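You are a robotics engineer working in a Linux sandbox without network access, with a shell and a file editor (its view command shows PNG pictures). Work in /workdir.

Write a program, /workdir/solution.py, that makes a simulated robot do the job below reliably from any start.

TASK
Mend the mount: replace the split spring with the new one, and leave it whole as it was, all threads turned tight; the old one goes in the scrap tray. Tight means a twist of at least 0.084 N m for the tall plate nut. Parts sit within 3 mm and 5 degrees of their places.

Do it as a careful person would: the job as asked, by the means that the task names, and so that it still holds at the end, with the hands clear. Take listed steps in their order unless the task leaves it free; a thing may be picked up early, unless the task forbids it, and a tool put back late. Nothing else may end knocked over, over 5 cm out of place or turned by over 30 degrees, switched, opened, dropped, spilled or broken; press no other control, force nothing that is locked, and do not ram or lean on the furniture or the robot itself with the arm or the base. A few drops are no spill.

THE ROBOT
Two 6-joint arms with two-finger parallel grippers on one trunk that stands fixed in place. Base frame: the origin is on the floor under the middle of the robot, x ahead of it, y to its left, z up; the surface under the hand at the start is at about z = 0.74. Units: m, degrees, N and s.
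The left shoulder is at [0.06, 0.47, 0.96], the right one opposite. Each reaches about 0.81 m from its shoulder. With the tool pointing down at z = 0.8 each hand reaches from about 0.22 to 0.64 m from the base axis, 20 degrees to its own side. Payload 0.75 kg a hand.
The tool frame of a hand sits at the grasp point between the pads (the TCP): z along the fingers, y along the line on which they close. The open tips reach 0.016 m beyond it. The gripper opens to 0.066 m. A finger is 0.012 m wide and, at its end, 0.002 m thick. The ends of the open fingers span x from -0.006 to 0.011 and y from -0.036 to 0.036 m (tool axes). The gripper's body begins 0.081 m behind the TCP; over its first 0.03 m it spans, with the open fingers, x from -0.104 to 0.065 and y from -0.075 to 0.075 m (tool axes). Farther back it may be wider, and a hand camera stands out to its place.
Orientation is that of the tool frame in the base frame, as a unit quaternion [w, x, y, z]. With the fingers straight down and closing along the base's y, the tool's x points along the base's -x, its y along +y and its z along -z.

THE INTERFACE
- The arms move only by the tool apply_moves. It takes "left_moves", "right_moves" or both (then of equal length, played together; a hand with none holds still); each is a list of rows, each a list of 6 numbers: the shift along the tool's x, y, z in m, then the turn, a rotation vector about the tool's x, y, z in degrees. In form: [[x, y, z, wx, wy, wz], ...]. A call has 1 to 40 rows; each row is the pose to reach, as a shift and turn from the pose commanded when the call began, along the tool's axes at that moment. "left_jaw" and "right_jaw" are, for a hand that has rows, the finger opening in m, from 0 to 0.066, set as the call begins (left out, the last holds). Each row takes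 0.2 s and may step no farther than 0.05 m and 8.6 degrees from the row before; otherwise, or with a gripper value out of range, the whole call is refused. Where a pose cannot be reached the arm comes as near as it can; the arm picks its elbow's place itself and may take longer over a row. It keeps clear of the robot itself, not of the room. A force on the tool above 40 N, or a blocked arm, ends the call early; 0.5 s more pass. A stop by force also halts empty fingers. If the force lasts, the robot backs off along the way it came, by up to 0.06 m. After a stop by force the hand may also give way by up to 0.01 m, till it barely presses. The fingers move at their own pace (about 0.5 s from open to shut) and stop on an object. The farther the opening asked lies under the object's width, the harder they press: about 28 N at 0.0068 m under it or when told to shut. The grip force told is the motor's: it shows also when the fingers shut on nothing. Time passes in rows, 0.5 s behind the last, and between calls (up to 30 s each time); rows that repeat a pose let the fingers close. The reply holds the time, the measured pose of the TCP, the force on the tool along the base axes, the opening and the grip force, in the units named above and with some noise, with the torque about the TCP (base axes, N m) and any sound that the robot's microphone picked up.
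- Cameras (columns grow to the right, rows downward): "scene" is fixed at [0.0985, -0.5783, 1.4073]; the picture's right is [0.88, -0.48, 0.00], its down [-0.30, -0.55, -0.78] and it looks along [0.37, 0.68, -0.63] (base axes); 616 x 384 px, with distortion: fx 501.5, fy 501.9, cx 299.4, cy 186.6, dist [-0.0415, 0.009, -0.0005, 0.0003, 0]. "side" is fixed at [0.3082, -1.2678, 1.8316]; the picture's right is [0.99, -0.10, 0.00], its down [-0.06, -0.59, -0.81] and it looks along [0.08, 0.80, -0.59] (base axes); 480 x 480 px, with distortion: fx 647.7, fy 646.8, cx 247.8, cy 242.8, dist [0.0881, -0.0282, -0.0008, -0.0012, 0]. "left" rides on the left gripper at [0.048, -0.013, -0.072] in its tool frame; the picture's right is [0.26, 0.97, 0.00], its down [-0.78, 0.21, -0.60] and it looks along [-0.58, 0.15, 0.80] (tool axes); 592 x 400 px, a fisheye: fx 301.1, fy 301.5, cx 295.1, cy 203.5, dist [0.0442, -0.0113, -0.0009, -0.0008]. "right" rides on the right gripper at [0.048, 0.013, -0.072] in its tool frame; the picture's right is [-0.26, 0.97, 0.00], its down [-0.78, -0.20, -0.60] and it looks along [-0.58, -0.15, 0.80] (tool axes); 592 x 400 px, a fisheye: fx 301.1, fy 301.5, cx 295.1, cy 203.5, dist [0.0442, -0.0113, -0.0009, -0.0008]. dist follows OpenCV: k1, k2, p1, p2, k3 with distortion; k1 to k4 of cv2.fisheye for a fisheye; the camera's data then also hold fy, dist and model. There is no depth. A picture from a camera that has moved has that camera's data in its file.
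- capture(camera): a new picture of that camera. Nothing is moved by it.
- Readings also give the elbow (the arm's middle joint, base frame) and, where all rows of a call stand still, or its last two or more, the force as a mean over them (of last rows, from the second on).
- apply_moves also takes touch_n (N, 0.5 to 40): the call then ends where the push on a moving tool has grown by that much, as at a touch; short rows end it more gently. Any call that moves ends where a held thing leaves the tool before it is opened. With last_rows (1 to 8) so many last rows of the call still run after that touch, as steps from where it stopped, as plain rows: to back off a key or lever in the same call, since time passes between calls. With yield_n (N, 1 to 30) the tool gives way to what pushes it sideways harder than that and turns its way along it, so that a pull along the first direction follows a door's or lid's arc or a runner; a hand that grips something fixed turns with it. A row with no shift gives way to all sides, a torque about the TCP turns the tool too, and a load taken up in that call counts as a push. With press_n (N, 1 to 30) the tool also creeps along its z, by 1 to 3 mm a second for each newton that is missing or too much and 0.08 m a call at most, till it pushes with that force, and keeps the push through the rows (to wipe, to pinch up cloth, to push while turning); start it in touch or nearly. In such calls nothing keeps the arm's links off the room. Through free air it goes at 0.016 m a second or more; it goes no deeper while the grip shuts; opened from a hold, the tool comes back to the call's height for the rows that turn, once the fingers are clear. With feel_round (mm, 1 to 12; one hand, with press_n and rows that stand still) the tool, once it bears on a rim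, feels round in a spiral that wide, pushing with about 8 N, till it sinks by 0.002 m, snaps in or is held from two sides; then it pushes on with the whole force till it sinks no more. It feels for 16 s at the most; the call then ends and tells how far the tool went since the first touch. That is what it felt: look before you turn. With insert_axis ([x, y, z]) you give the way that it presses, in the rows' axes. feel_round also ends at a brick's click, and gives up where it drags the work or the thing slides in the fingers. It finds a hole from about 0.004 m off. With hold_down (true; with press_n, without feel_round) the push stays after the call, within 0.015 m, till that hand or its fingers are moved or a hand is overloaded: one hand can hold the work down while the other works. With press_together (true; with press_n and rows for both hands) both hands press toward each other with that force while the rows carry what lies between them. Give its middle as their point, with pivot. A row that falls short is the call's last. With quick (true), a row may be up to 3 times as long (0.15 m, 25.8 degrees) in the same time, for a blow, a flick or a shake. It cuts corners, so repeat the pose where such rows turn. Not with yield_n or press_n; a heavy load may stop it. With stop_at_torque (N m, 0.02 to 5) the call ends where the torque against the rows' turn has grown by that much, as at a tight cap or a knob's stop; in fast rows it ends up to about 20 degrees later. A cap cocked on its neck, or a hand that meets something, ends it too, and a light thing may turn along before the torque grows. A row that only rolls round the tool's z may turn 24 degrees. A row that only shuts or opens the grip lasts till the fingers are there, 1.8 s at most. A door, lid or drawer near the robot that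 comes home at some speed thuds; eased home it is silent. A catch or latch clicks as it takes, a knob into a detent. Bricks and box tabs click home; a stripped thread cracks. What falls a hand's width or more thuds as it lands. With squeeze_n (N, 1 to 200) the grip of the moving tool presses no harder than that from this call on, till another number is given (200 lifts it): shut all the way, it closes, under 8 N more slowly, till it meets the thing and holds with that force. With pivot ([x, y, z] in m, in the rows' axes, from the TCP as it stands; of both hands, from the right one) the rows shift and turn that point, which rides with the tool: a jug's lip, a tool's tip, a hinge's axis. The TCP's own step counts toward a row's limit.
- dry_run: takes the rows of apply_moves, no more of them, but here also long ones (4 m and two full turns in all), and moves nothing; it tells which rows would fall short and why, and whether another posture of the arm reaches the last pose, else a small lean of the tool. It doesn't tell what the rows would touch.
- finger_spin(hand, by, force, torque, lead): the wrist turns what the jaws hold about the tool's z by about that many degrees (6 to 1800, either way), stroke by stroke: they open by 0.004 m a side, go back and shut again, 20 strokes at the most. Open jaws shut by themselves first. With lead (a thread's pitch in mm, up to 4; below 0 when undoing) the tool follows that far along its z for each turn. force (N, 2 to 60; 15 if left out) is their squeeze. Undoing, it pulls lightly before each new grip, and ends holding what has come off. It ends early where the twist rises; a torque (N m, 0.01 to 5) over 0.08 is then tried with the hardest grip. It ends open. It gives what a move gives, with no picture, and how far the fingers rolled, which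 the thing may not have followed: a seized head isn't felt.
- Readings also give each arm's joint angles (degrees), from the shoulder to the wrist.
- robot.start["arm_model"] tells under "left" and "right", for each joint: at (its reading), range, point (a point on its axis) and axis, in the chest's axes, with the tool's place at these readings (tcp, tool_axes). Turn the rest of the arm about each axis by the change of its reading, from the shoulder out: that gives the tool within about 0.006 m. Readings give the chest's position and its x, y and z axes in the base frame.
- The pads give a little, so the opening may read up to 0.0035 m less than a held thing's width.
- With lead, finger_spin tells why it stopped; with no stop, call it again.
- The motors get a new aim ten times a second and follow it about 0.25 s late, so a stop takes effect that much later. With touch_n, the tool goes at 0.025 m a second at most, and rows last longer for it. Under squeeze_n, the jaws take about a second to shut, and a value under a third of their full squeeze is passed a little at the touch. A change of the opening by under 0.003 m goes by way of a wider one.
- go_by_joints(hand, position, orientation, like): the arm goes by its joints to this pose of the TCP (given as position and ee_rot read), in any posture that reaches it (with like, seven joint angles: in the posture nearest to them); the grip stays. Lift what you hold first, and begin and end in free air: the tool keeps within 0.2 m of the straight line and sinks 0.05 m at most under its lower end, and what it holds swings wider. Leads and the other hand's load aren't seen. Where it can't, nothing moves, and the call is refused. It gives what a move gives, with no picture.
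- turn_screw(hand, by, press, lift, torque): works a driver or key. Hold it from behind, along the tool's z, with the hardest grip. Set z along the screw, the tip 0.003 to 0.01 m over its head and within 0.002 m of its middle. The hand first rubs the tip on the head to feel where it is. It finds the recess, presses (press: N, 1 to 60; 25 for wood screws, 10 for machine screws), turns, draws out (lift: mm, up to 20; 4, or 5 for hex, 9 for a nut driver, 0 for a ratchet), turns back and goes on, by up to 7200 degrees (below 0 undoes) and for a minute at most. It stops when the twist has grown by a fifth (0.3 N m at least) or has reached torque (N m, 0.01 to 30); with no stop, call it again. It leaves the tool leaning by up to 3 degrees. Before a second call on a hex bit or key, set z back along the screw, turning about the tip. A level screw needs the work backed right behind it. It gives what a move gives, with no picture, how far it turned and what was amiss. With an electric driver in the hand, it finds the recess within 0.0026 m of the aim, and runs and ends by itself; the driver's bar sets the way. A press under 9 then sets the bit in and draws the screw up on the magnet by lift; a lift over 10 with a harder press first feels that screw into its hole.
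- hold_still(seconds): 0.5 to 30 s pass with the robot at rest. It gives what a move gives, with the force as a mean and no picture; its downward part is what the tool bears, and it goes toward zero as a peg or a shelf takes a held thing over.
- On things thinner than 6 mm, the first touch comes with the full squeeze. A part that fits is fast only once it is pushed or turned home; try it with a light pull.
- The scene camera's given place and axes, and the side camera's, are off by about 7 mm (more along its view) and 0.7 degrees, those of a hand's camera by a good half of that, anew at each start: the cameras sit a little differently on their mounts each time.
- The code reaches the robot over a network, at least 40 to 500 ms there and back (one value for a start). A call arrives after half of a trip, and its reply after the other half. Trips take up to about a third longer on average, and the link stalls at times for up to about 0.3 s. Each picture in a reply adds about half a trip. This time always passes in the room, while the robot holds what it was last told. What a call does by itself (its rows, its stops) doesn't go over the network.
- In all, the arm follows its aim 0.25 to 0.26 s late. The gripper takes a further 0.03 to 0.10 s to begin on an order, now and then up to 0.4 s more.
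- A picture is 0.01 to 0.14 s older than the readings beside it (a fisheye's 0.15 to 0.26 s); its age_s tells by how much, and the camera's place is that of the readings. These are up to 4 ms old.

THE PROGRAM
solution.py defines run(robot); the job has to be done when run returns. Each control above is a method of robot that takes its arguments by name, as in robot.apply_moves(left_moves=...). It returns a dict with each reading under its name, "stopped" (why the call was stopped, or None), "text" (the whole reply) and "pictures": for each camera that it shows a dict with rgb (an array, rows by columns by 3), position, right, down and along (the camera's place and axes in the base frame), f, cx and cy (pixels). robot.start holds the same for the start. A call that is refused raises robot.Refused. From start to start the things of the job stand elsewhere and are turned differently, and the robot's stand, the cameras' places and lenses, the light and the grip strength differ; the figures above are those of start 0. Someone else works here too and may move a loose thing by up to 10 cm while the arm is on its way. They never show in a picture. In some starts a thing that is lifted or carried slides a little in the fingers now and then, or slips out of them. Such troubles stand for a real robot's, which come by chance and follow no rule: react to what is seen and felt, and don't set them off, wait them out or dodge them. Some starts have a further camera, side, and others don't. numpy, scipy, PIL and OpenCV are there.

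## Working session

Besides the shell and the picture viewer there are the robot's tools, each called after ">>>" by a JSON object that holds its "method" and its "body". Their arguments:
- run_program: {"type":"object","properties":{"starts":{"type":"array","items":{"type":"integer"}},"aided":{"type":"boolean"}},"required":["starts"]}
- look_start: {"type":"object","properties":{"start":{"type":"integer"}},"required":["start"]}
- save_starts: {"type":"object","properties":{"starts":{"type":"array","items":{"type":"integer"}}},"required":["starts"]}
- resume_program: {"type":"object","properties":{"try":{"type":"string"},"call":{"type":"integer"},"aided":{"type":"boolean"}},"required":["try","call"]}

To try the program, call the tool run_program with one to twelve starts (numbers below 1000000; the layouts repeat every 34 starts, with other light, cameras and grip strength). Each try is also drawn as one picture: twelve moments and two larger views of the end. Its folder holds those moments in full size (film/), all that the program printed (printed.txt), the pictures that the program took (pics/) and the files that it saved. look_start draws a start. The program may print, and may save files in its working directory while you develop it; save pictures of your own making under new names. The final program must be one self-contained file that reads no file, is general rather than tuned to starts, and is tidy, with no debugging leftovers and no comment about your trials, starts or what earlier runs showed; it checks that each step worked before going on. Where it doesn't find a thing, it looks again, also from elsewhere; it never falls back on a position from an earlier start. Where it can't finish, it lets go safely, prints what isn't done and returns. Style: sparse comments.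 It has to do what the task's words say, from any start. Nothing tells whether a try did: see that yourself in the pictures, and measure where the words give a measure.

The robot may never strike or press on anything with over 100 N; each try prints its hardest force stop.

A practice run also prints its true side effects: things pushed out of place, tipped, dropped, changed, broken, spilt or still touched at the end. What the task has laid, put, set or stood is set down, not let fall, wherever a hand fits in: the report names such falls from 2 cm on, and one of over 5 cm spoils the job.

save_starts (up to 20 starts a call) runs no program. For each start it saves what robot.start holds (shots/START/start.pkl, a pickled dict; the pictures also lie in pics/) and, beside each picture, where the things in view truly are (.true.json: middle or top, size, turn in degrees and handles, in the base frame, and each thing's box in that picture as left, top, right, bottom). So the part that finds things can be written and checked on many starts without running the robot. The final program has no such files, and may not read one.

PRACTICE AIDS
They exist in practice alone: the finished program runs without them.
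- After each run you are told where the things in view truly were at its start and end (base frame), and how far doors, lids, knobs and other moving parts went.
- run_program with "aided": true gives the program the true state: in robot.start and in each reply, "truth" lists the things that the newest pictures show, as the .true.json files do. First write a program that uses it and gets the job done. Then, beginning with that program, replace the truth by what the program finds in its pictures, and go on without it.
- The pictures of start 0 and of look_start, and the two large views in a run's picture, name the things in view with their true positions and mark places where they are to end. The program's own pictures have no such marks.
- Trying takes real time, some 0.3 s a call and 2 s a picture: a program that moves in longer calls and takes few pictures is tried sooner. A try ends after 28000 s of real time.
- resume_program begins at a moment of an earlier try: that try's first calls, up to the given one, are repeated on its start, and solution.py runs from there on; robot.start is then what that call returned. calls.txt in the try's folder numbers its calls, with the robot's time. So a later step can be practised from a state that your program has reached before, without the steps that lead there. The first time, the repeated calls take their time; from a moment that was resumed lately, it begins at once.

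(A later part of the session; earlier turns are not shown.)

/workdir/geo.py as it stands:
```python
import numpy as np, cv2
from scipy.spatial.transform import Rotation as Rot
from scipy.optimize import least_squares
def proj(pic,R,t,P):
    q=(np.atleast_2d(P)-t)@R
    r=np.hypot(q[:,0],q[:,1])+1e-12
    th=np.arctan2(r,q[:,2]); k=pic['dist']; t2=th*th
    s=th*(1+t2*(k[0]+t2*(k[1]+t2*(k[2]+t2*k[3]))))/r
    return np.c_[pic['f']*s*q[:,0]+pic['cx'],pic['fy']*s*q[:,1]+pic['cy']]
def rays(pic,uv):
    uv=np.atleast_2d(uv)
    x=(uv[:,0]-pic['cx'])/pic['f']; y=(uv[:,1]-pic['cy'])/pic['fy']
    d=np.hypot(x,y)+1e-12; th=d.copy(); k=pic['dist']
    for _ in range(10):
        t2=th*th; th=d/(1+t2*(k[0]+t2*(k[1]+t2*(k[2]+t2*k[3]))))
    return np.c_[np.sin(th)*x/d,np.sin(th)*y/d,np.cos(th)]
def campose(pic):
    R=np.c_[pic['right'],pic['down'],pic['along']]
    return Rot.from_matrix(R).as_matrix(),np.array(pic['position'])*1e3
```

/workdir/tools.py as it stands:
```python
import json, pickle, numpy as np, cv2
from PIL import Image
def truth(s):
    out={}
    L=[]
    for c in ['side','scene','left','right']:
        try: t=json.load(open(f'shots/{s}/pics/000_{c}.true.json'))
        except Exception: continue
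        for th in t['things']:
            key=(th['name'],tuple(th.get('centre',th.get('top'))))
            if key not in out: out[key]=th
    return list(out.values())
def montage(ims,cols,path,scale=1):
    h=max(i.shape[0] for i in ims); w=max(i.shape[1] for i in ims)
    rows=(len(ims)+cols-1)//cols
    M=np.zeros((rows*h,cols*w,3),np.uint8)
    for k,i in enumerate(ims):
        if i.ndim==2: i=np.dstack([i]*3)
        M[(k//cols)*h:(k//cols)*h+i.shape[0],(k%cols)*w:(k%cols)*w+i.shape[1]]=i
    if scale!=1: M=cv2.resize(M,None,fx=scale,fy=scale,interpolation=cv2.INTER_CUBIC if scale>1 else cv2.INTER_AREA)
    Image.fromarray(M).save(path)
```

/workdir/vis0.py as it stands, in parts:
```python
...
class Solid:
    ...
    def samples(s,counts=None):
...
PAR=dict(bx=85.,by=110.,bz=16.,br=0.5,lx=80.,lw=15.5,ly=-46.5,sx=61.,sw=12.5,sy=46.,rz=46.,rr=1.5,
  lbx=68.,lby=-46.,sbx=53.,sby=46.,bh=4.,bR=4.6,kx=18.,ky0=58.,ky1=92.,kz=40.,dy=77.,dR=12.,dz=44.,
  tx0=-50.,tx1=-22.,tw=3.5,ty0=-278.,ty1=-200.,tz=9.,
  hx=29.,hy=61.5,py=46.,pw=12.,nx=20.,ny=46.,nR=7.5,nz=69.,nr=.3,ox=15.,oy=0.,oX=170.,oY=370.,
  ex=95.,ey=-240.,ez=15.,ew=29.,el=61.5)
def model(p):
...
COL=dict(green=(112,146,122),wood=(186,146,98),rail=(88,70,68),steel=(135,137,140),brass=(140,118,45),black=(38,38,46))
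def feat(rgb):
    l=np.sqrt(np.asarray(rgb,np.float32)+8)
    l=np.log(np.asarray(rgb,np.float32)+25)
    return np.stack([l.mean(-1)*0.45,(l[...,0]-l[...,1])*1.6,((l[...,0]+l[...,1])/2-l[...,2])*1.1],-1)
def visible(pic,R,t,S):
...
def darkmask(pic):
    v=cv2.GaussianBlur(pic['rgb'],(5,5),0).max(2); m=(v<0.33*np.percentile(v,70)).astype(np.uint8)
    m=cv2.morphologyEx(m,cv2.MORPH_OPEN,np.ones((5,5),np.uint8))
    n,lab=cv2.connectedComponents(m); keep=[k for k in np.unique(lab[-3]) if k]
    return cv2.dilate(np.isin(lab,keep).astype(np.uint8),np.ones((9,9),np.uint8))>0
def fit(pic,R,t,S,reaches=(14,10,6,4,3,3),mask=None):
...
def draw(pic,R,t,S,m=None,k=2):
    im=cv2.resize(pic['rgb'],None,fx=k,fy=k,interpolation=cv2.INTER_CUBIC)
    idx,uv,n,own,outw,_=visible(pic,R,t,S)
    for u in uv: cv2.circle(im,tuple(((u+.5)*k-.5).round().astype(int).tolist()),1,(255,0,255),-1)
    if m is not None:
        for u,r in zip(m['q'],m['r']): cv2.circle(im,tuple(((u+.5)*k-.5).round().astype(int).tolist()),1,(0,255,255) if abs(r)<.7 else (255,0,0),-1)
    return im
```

View /workdir/tmp/a.png

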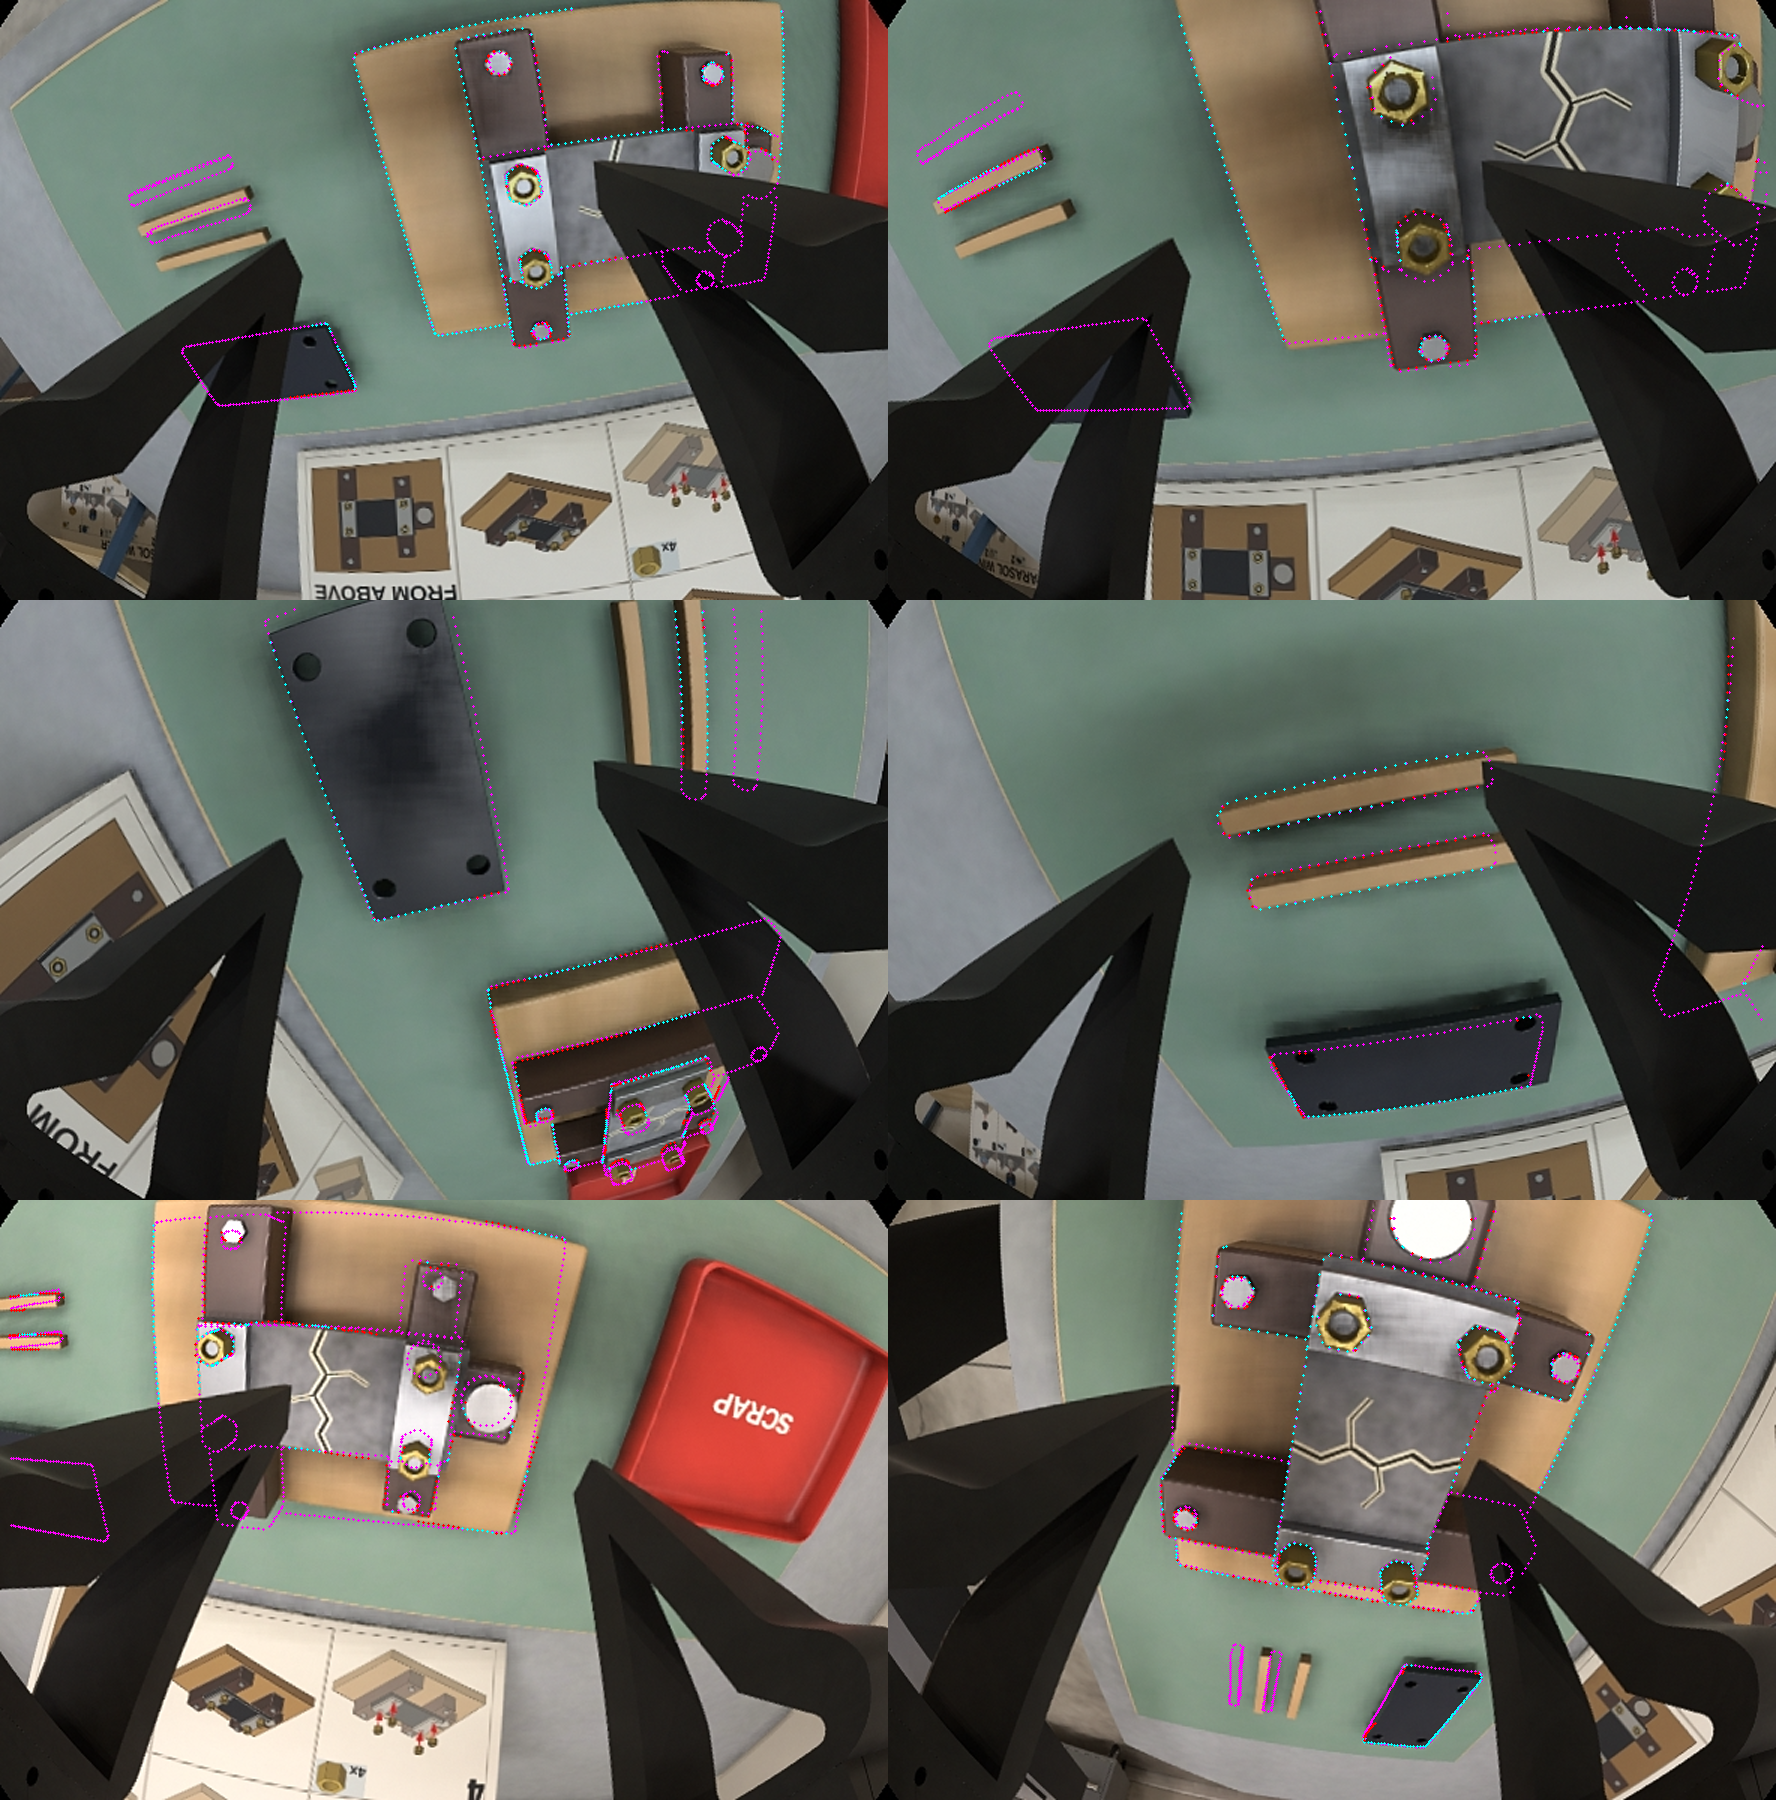

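```bash
cd /workdir; cat >> vis0.py <<'E'
def coarse(pic,R,t,S,mask,span=8.,step=.6):
    F=feat(cv2.GaussianBlur(pic['rgb'].astype(np.float32),(0,0),2.5))
    idx,uv,n,own,outw,_=visible(pic,R,t,S)
    C=np.array([feat(COL[s.mat]) for s in S]); d=C[outw]-C[own]; mag=np.linalg.norm(d,axis=1); d/=mag[:,None]**2
    gx=cv2.Sobel(F,-1,1,0)*(~mask)[...,None]; gy=cv2.Sobel(F,-1,0,1)*(~mask)[...,None]
    k=max(1,len(uv)//250); uv,n,d=uv[::k],n[::k],d[::k]
    ray=rays(pic,uv)@R.T; g=np.arange(-span,span+.01,step); best=(-1,None)
    zc=R[:,2]; ax=R[:,0]; ay=R[:,1]
    W=np.array([a*ax+b*ay+c*zc for a in g for b in g for c in(-6,-4,-2,0,2,4,6)])
    sc=[]
    for w in np.array_split(W,30):
        M=Rot.from_rotvec(np.radians(w)).as_matrix()@R
        q=np.einsum('nk,wkj->wnj',ray,M).reshape(-1,3)
        u=proj(pic,np.eye(3),np.zeros(3),q).reshape(len(w),-1,2).astype(np.float32)
        a=cv2.remap(gx,u[...,0],u[...,1],cv2.INTER_NEAREST); b=cv2.remap(gy,u[...,0],u[...,1],cv2.INTER_NEAREST)
        sc.append(np.clip(((a*n[:,:1]+b*n[:,1:])*d).sum(-1),-.2,.6).mean(1))
    sc=np.concatenate(sc)
    return Rot.from_rotvec(np.radians(W[sc.argmax()])).as_matrix()@R
E
cat > t3.py <<'E'
from vis0 import *
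from tools import *
import time
PAR.update(tx0=-26.,tx1=2.,ty0=-280.,ty1=-195.)
L=pickle.load(open('runs/003_start0/log.pkl','rb'))
items=[(l[3],np.array([445,20,751]),np.array([10,-6,-6] if l[0]=='right' else [8,6,-5])) for l in L]
for s in range(0,34):
    st=pickle.load(open(f'shots/{s}/start.pkl','rb'))
    c=[t for t in truth(s) if t['name']=='rocker spring mount'][0]['centre']
    for h in('left','right'): items.append((st['pictures'][h],np.array([c[0]*1e3,c[1]*1e3,751]),np.zeros(3)))
S=model(PAR); out=[]
for i,(pic,O,dt) in enumerate(items):
    R0,t0=campose(pic); t0=t0-O
    mask=darkmask(pic); T=time.time()
    R=coarse(pic,R0,t0+dt,S,mask)
    R,t,m=fit(pic,R,t0+dt,S,(10,8,6,4,3),mask=mask)
    sc=(abs(m['r'])<1).sum()
    print(i,sc,m['nvis'],np.median(abs(m['r'])).round(2),Rot.from_matrix(R@R0.T).as_rotvec(degrees=True).round(2),(t-t0).round(1),round(time.time()-T,1))
    if sc>.45*m['nvis']: out.append((pic,R,t,mask))
pickle.dump(out,open('tmp/fit0.pkl','wb'))
E
python3 t3.py
cat > ba.py <<'E'
from vis0 import *
from tools import *
import sys
PAR.update(tx0=-26.,tx1=2.,ty0=-280.,ty1=-195.)
D=pickle.load(open('tmp/fit0.pkl','rb'))
free=[k for k in PAR if k not in('ox','oy','oX','oY','nx','ny','rz','ex','ey','ez','py','nr','nz')]
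for it in range(6):
    S=model(PAR); H=np.zeros((len(free),)*2); g=np.zeros(len(free)); tot=[]
    cnt=[s.samples()[2] for s in S]
    def pts(p):
        S=model(p); return np.vstack([s.samples(c)[0] for s,c in zip(S,cnt)]),np.array([s.rnd for s in S])
    P0,r0=pts(PAR); dP=[pts({**PAR,k:PAR[k]+.01}) for k in free]
    for j,(pic,R,t,mask) in enumerate(D):
        R,t,m=fit(pic,R,t,S,(5,) if it<3 else (3,),mask=mask); D[j]=(pic,R,t,mask)
        f=lambda R,t,P,rn:((proj(pic,R,t,P[m['idx']])-m['q'])*m['n']).sum(1)+rn[m['own']]*pic['f']/np.linalg.norm(P[m['idx']]-t,axis=1)
        r=f(R,t,P0,r0); w=1/(1+(r/(1. if it<3 else .5))**2); tot.append(r)
        A=np.array([(f(R,t,*d)-r)/.01 for d in dP]).T
        B=np.array([(f(Rot.from_rotvec(e[:3]/100).as_matrix()@R,t+e[3:],P0,r0)-r)/.01 for e in np.eye(6)*.01]).T
        sw=np.sqrt(w)[:,None]; A*=sw; B*=sw; rr=r*sw[:,0]
        A-=B@np.linalg.lstsq(B,A,rcond=None)[0]
        H+=A.T@A; g+=A.T@rr
    dx=-np.linalg.solve(H+.3*np.eye(len(free)),g)*1.3
    for k,d in zip(free,dx): PAR[k]+=d
    print(it,np.median(abs(np.concatenate(tot))),abs(dx).max())
sd=np.sqrt(np.diag(np.linalg.inv(H+.01*np.eye(len(free)))))
print({k:(round(float(PAR[k]),2),round(float(s),2)) for k,s in zip(free,sd)})
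pickle.dump((PAR,D),open('tmp/ba.pkl','wb'))
S=model(PAR); ims=[]
for pic,R,t,mask in [D[i] for i in(0,4,6,8,9,11)]:
    R,t,m=fit(pic,R,t,S,(3,3),mask=mask); ims.append(draw(pic,R,t,S,m,1.5))
montage(ims,2,'tmp/a.png')
E
python3 ba.py
```

```text
0 504 700 0.48 [-0.94  1.77  2.15] [12.1 -8.7 -4.8] 1.1
1 369 591 0.58 [-0.63  1.01  2.14] [10.3 -9.8 -5.8] 1.2
2 351 549 0.53 [-0.55  0.89  2.19] [ 10.  -10.   -5.8] 1.2
3 306 482 0.46 [-0.71  0.8   2.12] [ 9.6 -9.5 -6. ] 1.1
4 341 536 0.64 [-2.98  2.63  2.24] [  3.5 -15.5 -21.5] 1.2
5 352 567 0.44 [-0.91  2.1   1.68] [11.8 -3.2 -4.6] 1.1
6 424 776 0.48 [0.2  2.84 1.76] [ 8.6  0.9 -8.8] 1.2
7 338 611 0.41 [0.2  3.01 1.76] [ 9.   0.5 -7.9] 1.1
8 174 278 0.24 [-1.09  1.75  1.02] [12.9 -2.8 -6.6] 0.9
9 443 672 0.51 [-1.99  2.31 -4.22] [ 0.9 10.2 -2.9] 1.1
10 356 546 0.28 [-1.98  2.69 -4.39] [ 2.9 10.8 -1.8] 1.0
11 493 892 0.56 [-1.34  2.74 -4.2 ] [ 7.8  5.  -5.4] 1.3
12 519 898 0.59 [-2.31  1.85 -2.85] [ 3.4  5.6 -7.1] 1.0
13 459 679 0.47 [-1.48  2.25 -4.45] [-5.8  3.6 -3. ] 1.2
14 603 718 0.41 [-1.71  2.05  2.21] [15.2 -5.9 -1.6] 1.0
15 412 677 0.48 [-1.44  1.07 -1.47] [-11.8   3.9   8.6] 1.0
16 462 595 0.34 [-1.81  4.    1.19] [6.1 6.8 9. ] 1.1
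17 620 987 0.52 [ 0.03 -1.38 -1.64] [-5.3  4.2 -8.5] 1.2
18 549 937 0.62 [-3.42 -3.16  2.02] [-1.6  8.1 -4.9] 0.9
19 552 739 0.36 [ 0.23 -2.98  3.18] [-2.8 -7.3 -5.6] 1.0
20 609 856 0.45 [-0.08  0.9   0.65] [-0.2  2.9  2.7] 1.1
21 464 646 0.43 [-1.13  3.78  0.69] [ 3.2 13.1  0.5] 1.6
22 514 736 0.51 [-0.92 -0.74  0.93] [-0.6  3.9  1.7] 1.5
23 487 707 0.41 [ 0.81 -6.84 -3.25] [-10.5  -7.7 -11.7] 1.1
24 517 680 0.39 [ 0.27  2.36 -0.26] [5.7 5.7 5.7] 1.0
25 486 663 0.34 [-1.58  2.14  3.57] [-9.6  2.   5.8] 1.1
26 582 743 0.45 [-2.18 -1.07  2.68] [ 2.  -0.2  5.3] 1.0
27 562 822 0.41 [ 1.71 -3.44  2.49] [-3.4 -7.3 -9.2] 1.2
28 513 655 0.39 [-3.18 -2.19  1.84] [3.1 6.1 0.7] 1.0
29 536 740 0.34 [-2.24  1.34  0.67] [-5.   8.8 -2.1] 1.0
30 553 857 0.52 [-1.68 -2.05  1.41] [ 1.3  1.8 -2.2] 1.0
31 489 709 0.39 [ 1.34 -0.45 -1.17] [ 2.8  6.6 -6.8] 1.1
32 578 805 0.45 [ 0.01  0.43 -1.61] [2.5 4.5 5.2] 1.1
33 378 579 0.4 [-0.87  0.21 -0.64] [-5.3 -6.5 -6.3] 1.0
34 571 791 0.39 [-0.   -1.61  1.4 ] [-2.5  8.8 -1.1] 1.1
35 494 688 0.34 [ 0.88 -1.81  0.25] [-1.4 -0.5 -5.4] 1.1
36 549 726 0.44 [-2.52 -0.36  1.89] [ 2.   0.7 -1.9] 1.1
37 476 728 0.48 [-2.67  1.19 -3.41] [-5.2 -0.8 -2.7] 1.1
38 566 906 0.56 [ 1.95  1.34 -0.05] [-0.1 -0.  -3.1] 1.3
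39 442 667 0.45 [ 1.69 -2.71  4.64] [-0.4 -8.1 -8.5] 1.4
40 596 819 0.45 [-0.11  0.77  2.36] [-2.4  7.   4.8] 1.3
41 543 956 0.53 [-3.21  2.58  3.7 ] [-5.  -3.7 -3.1] 1.3
42 628 898 0.51 [ 1.4   0.79 -2.43] [-2.4  0.9 13.5] 1.2
43 544 805 0.45 [-3.67  0.55  3.91] [-6.3 -6.5  2.4] 1.2
44 451 675 0.47 [-3.51 -0.13  2.9 ] [ 8.5 -7.  -6. ] 1.1
45 480 722 0.47 [-2.67  1.69 -2.59] [-7.9  6.7  7.8] 1.0
46 642 839 0.45 [ 1.58 -1.82  0.42] [-1.8  8.1 -3.4] 0.9
47 520 797 0.5 [-0.49 -1.69  0.12] [ -2.7  -2.9 -10.4] 1.0
48 504 749 0.46 [2.6  4.25 1.54] [ 1.9 -0.3 11.8] 0.9
49 601 879 0.52 [-2.87  0.41  3.97] [-10.2  -5.6   3.6] 1.1
50 671 965 0.59 [-2.01 -2.74 -0.47] [ 2.2  4.4 -7.6] 1.0
51 463 838 0.53 [0.49 0.78 1.25] [-3.5 -2.5  4.5] 0.9
52 539 819 0.45 [0.36 1.25 2.46] [ 2.1  1.8 -1.6] 1.2
53 374 595 0.33 [ 0.57  1.3  -3.69] [ 1.7  9.  -0.1] 1.2
54 551 887 0.61 [-0.21 -4.57  4.44] [ -4.    2.1 -11.3] 1.2
55 489 750 0.36 [ 2.19 -3.13  1.16] [-3.3 -4.4 -9.3] 1.0
56 503 700 0.4 [-3.    0.22  0.79] [3.4 8.3 8.5] 1.0
57 460 675 0.42 [0.26 1.49 0.79] [-0.7  2.8 -0.1] 0.9
58 536 738 0.37 [-1.14 -1.89  4.11] [ 4.1  2.9 -5. ] 1.0
59 677 1122 0.51 [ 1.58 -1.05  1.69] [-6.2 -1.  -8.6] 1.0
60 547 901 0.65 [0.71 1.41 4.47] [ 0.9 -6.3  1.1] 0.9
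61 394 582 0.37 [-0.26  1.14  3.11] [-4.9 -2.5 -3.5] 1.1
62 604 808 0.42 [-1.58 -2.45  3.  ] [ 0.7  5.1 -2.5] 0.9
63 594 952 0.49 [-1.9   0.54 -2.77] [-4.9  4.3 -1.2] 0.9
64 469 674 0.39 [ 0.12  3.67 -0.05] [ 9.2 -0.8  1.8] 0.9
65 560 888 0.48 [ 1.05 -2.7  -0.78] [-7.8 -5.7 -1.4] 0.9
66 623 914 0.63 [ 0.38 -1.85 -0.82] [-3.2  8.3 -1. ] 0.9
67 384 676 0.39 [0.24 0.08 0.37] [ 1.6  0.8 -5.6] 1.0
68 589 974 0.55 [ 0.6   0.44 -0.15] [-2.1  6.4  1.5] 0.9
69 503 824 0.45 [-2.83 -1.06  1.89] [-10.1  -0.6  -2.7] 0.9
70 495 817 0.68 [ 2.13  2.35 -1.15] [ 7.5 -3.6 -1.5] 1.1
71 582 854 0.45 [-4.91  3.44  4.06] [-8.4  5.1  5.1] 0.9
72 568 844 0.55 [1.03 2.41 0.66] [ 4.7 -1.8  5.5] 0.9
73 609 912 0.5 [-1.07 -1.1   6.5 ] [-8.4 -6.3 -6.9] 1.0
74 548 859 0.53 [-1.21  0.47  1.06] [ 1.1 -2.2  2.5] 0.9
75 411 633 0.42 [-0.82  0.89 -2.74] [-0.7 -2.3  0.4] 0.9
76 524 687 0.5 [-0.6   4.49  2.99] [ 10.6 -12.2  16.2] 0.9
77 325 635 0.55 [ 0.08 -3.61 -1.65] [-1.8 -4.2 -2.3] 0.9
78 563 986 0.4 [-2.37 -0.19  3.39] [-0.4  5.5  5.8] 0.9
79 628 1028 0.51 [-0.78  1.87 -1.2 ] [ 0.6  0.1 -1.3] 0.9
80 609 978 0.39 [-1.24  2.55 -2.96] [ 5.5 -3.   4.6] 0.9
0 0.5149871471898404 6.409817189616495
1 0.35812367656313693 2.542052475970368
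2 0.36460548752401645 2.836832276969136
3 0.32304464113546316 1.1326878639835798
4 0.28759232310055827 0.35653838929197634
5 0.27789002389618556 0.47039812924581975
{'bx': (85.68, 0.04), 'by': (111.01, 0.04), 'bz': (17.72, 0.06), 'br': (3.33, 0.05), 'lx': (79.82, 0.06), 'lw': (15.4, 0.04), 'ly': (-45.97, 0.04), 'sx': (61.25, 0.09), 'sw': (12.13, 0.05), 'sy': (46.03, 0.05), 'rr': (2.09, 0.07), 'lbx': (68.21, 0.05), 'lby': (-46.0, 0.05), 'sbx': (53.31, 0.05), 'sby': (46.04, 0.05), 'bh': (2.77, 0.08), 'bR': (5.68, 0.03), 'kx': (17.51, 0.1), 'ky0': (56.17, 0.19), 'ky1': (91.19, 0.1), 'kz': (34.76, 0.11), 'dy': (78.04, 0.05), 'dR': (13.12, 0.03), 'dz': (34.93, 0.12), 'tx0': (-26.91, 0.04), 'tx1': (1.47, 0.04), 'tw': (5.61, 0.01), 'ty0': (-289.17, 0.12), 'ty1': (-196.1, 0.08), 'tz': (0.19, 0.06), 'hx': (28.96, 0.02), 'hy': (61.42, 0.04), 'pw': (11.47, 0.07), 'nR': (7.16, 0.02), 'ew': (28.46, 0.04), 'el': (60.76, 0.04)}
```

View /workdir/tmp/a.png

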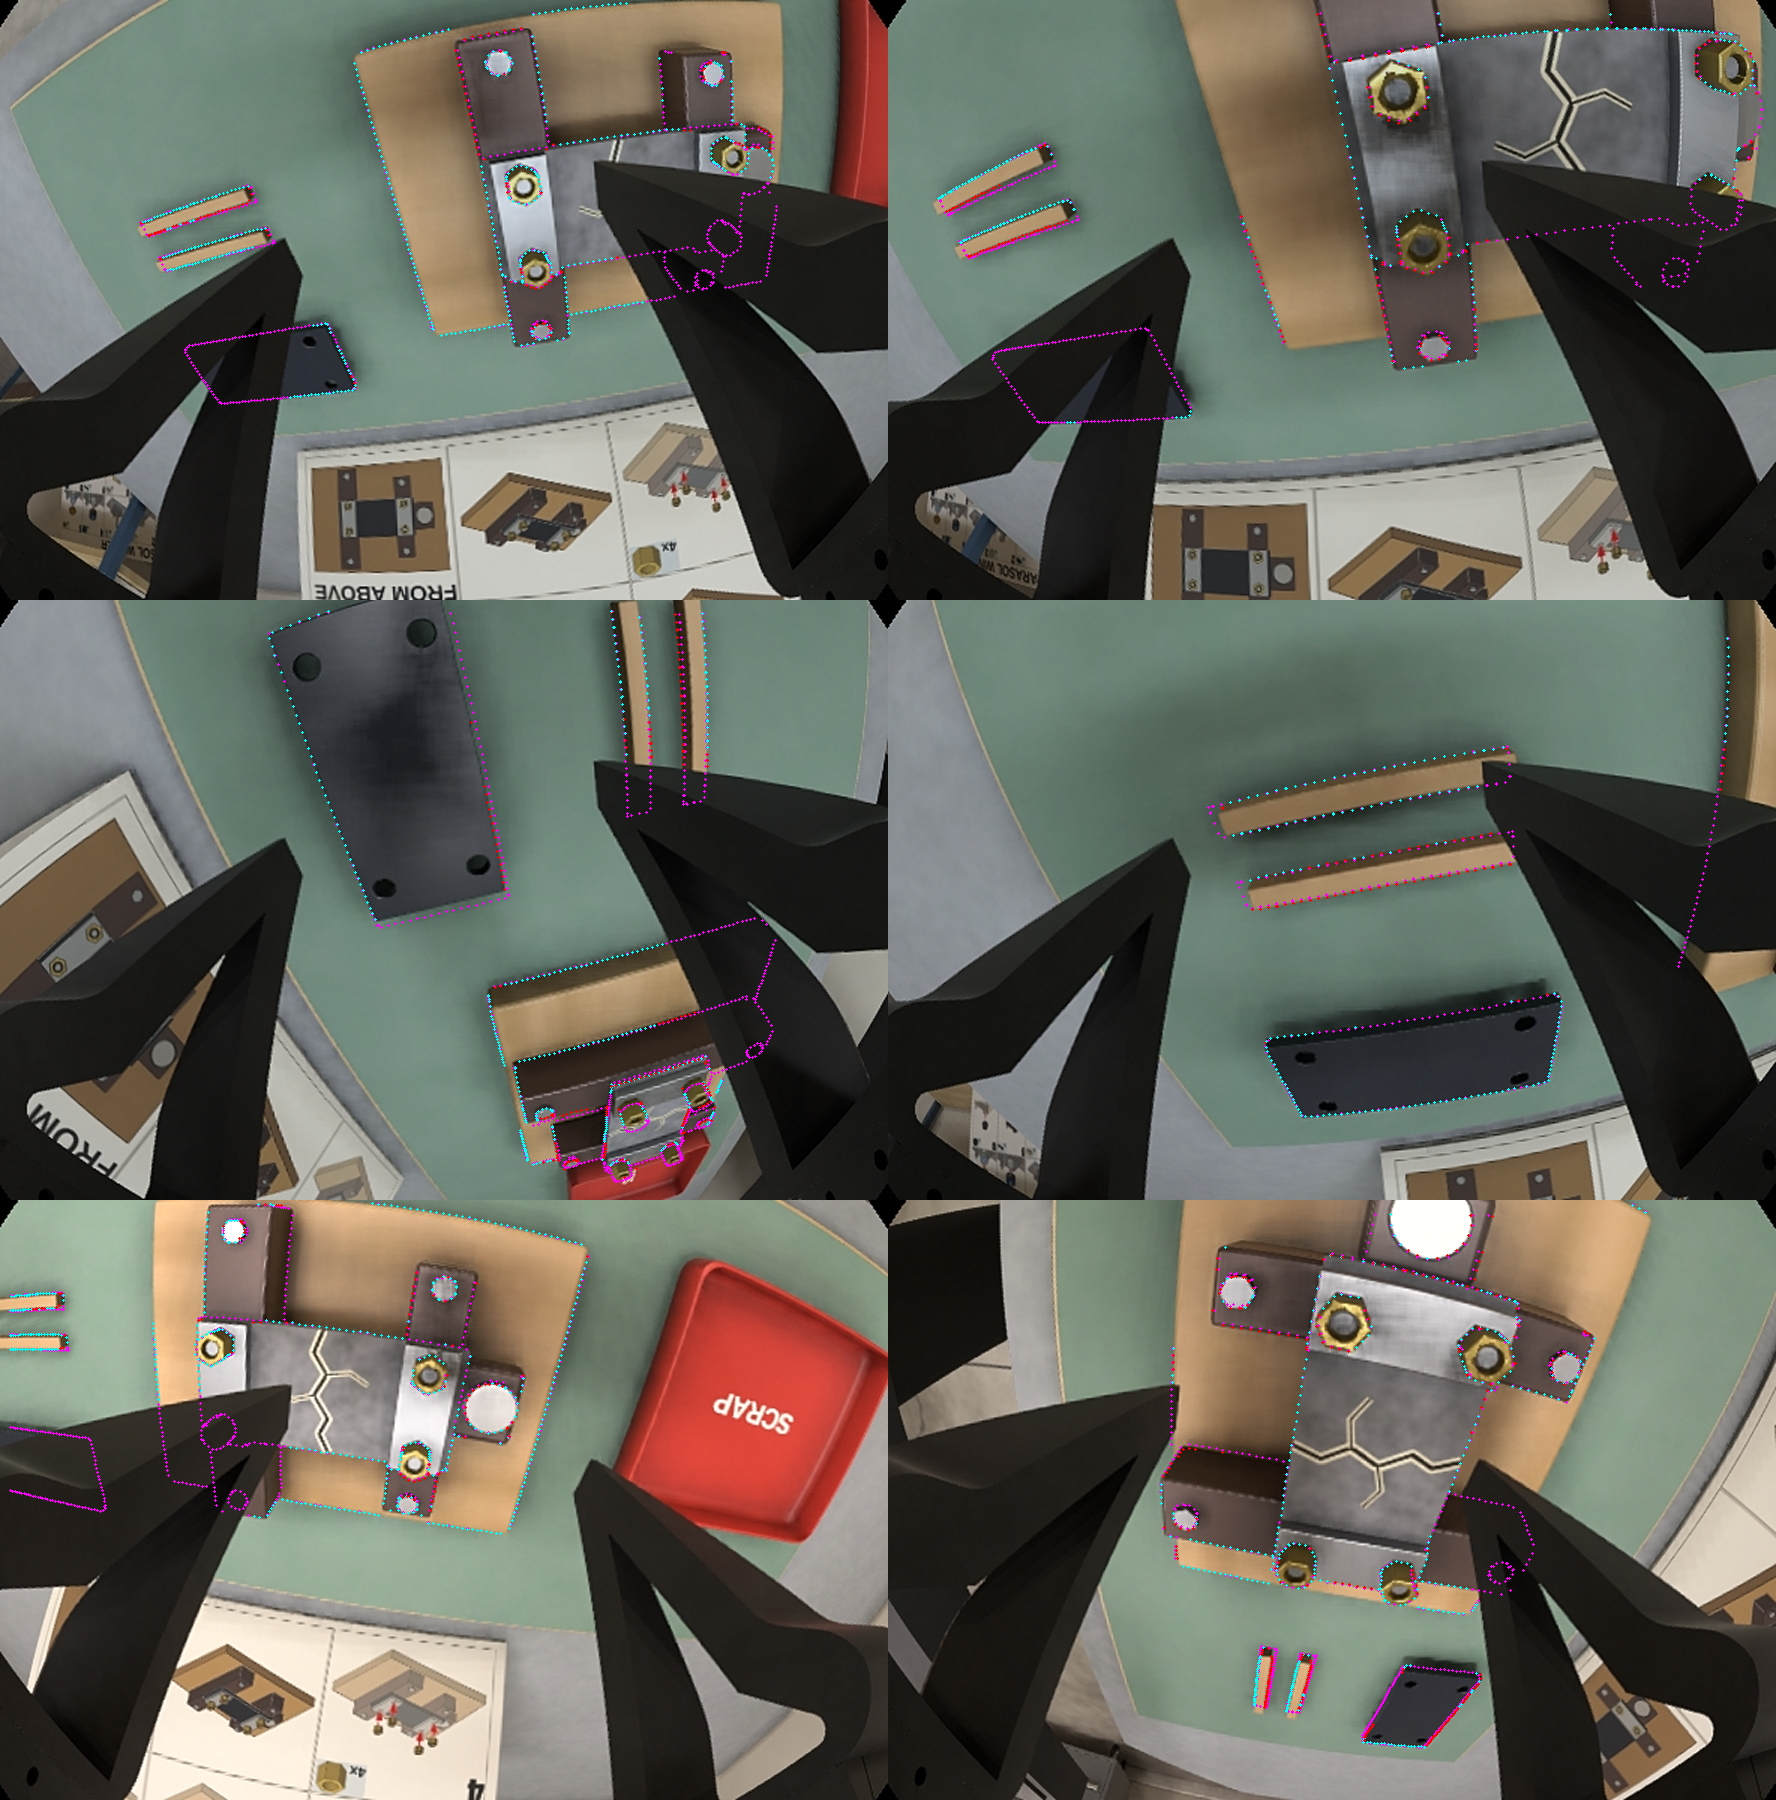

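```bash
cd /workdir; python3 -c "
from tools import *
from vis0 import *
L=pickle.load(open('runs/003_start0/log.pkl','rb'))
ims=[]
for rgb,(x0,y0) in [(L[1][3]['rgb'],(20,100)),(L[1][3]['rgb'],(260,80)),(pickle.load(open('shots/5/start.pkl','rb'))['pictures']['right']['rgb'],(330,60))]:
    c=rgb[y0:y0+100,x0:x0+120]; F=feat(c)
    ims+=[c]+[np.clip(128+(F[...,k]-F[...,k].mean())*250,0,255).astype(np.uint8) for k in (1,2)]
ims=[cv2.resize(i,None,fx=5,fy=5,interpolation=cv2.INTER_NEAREST) for i in ims]
montage(ims,3,'tmp/a.png')
"
```

```text
(no output)
```

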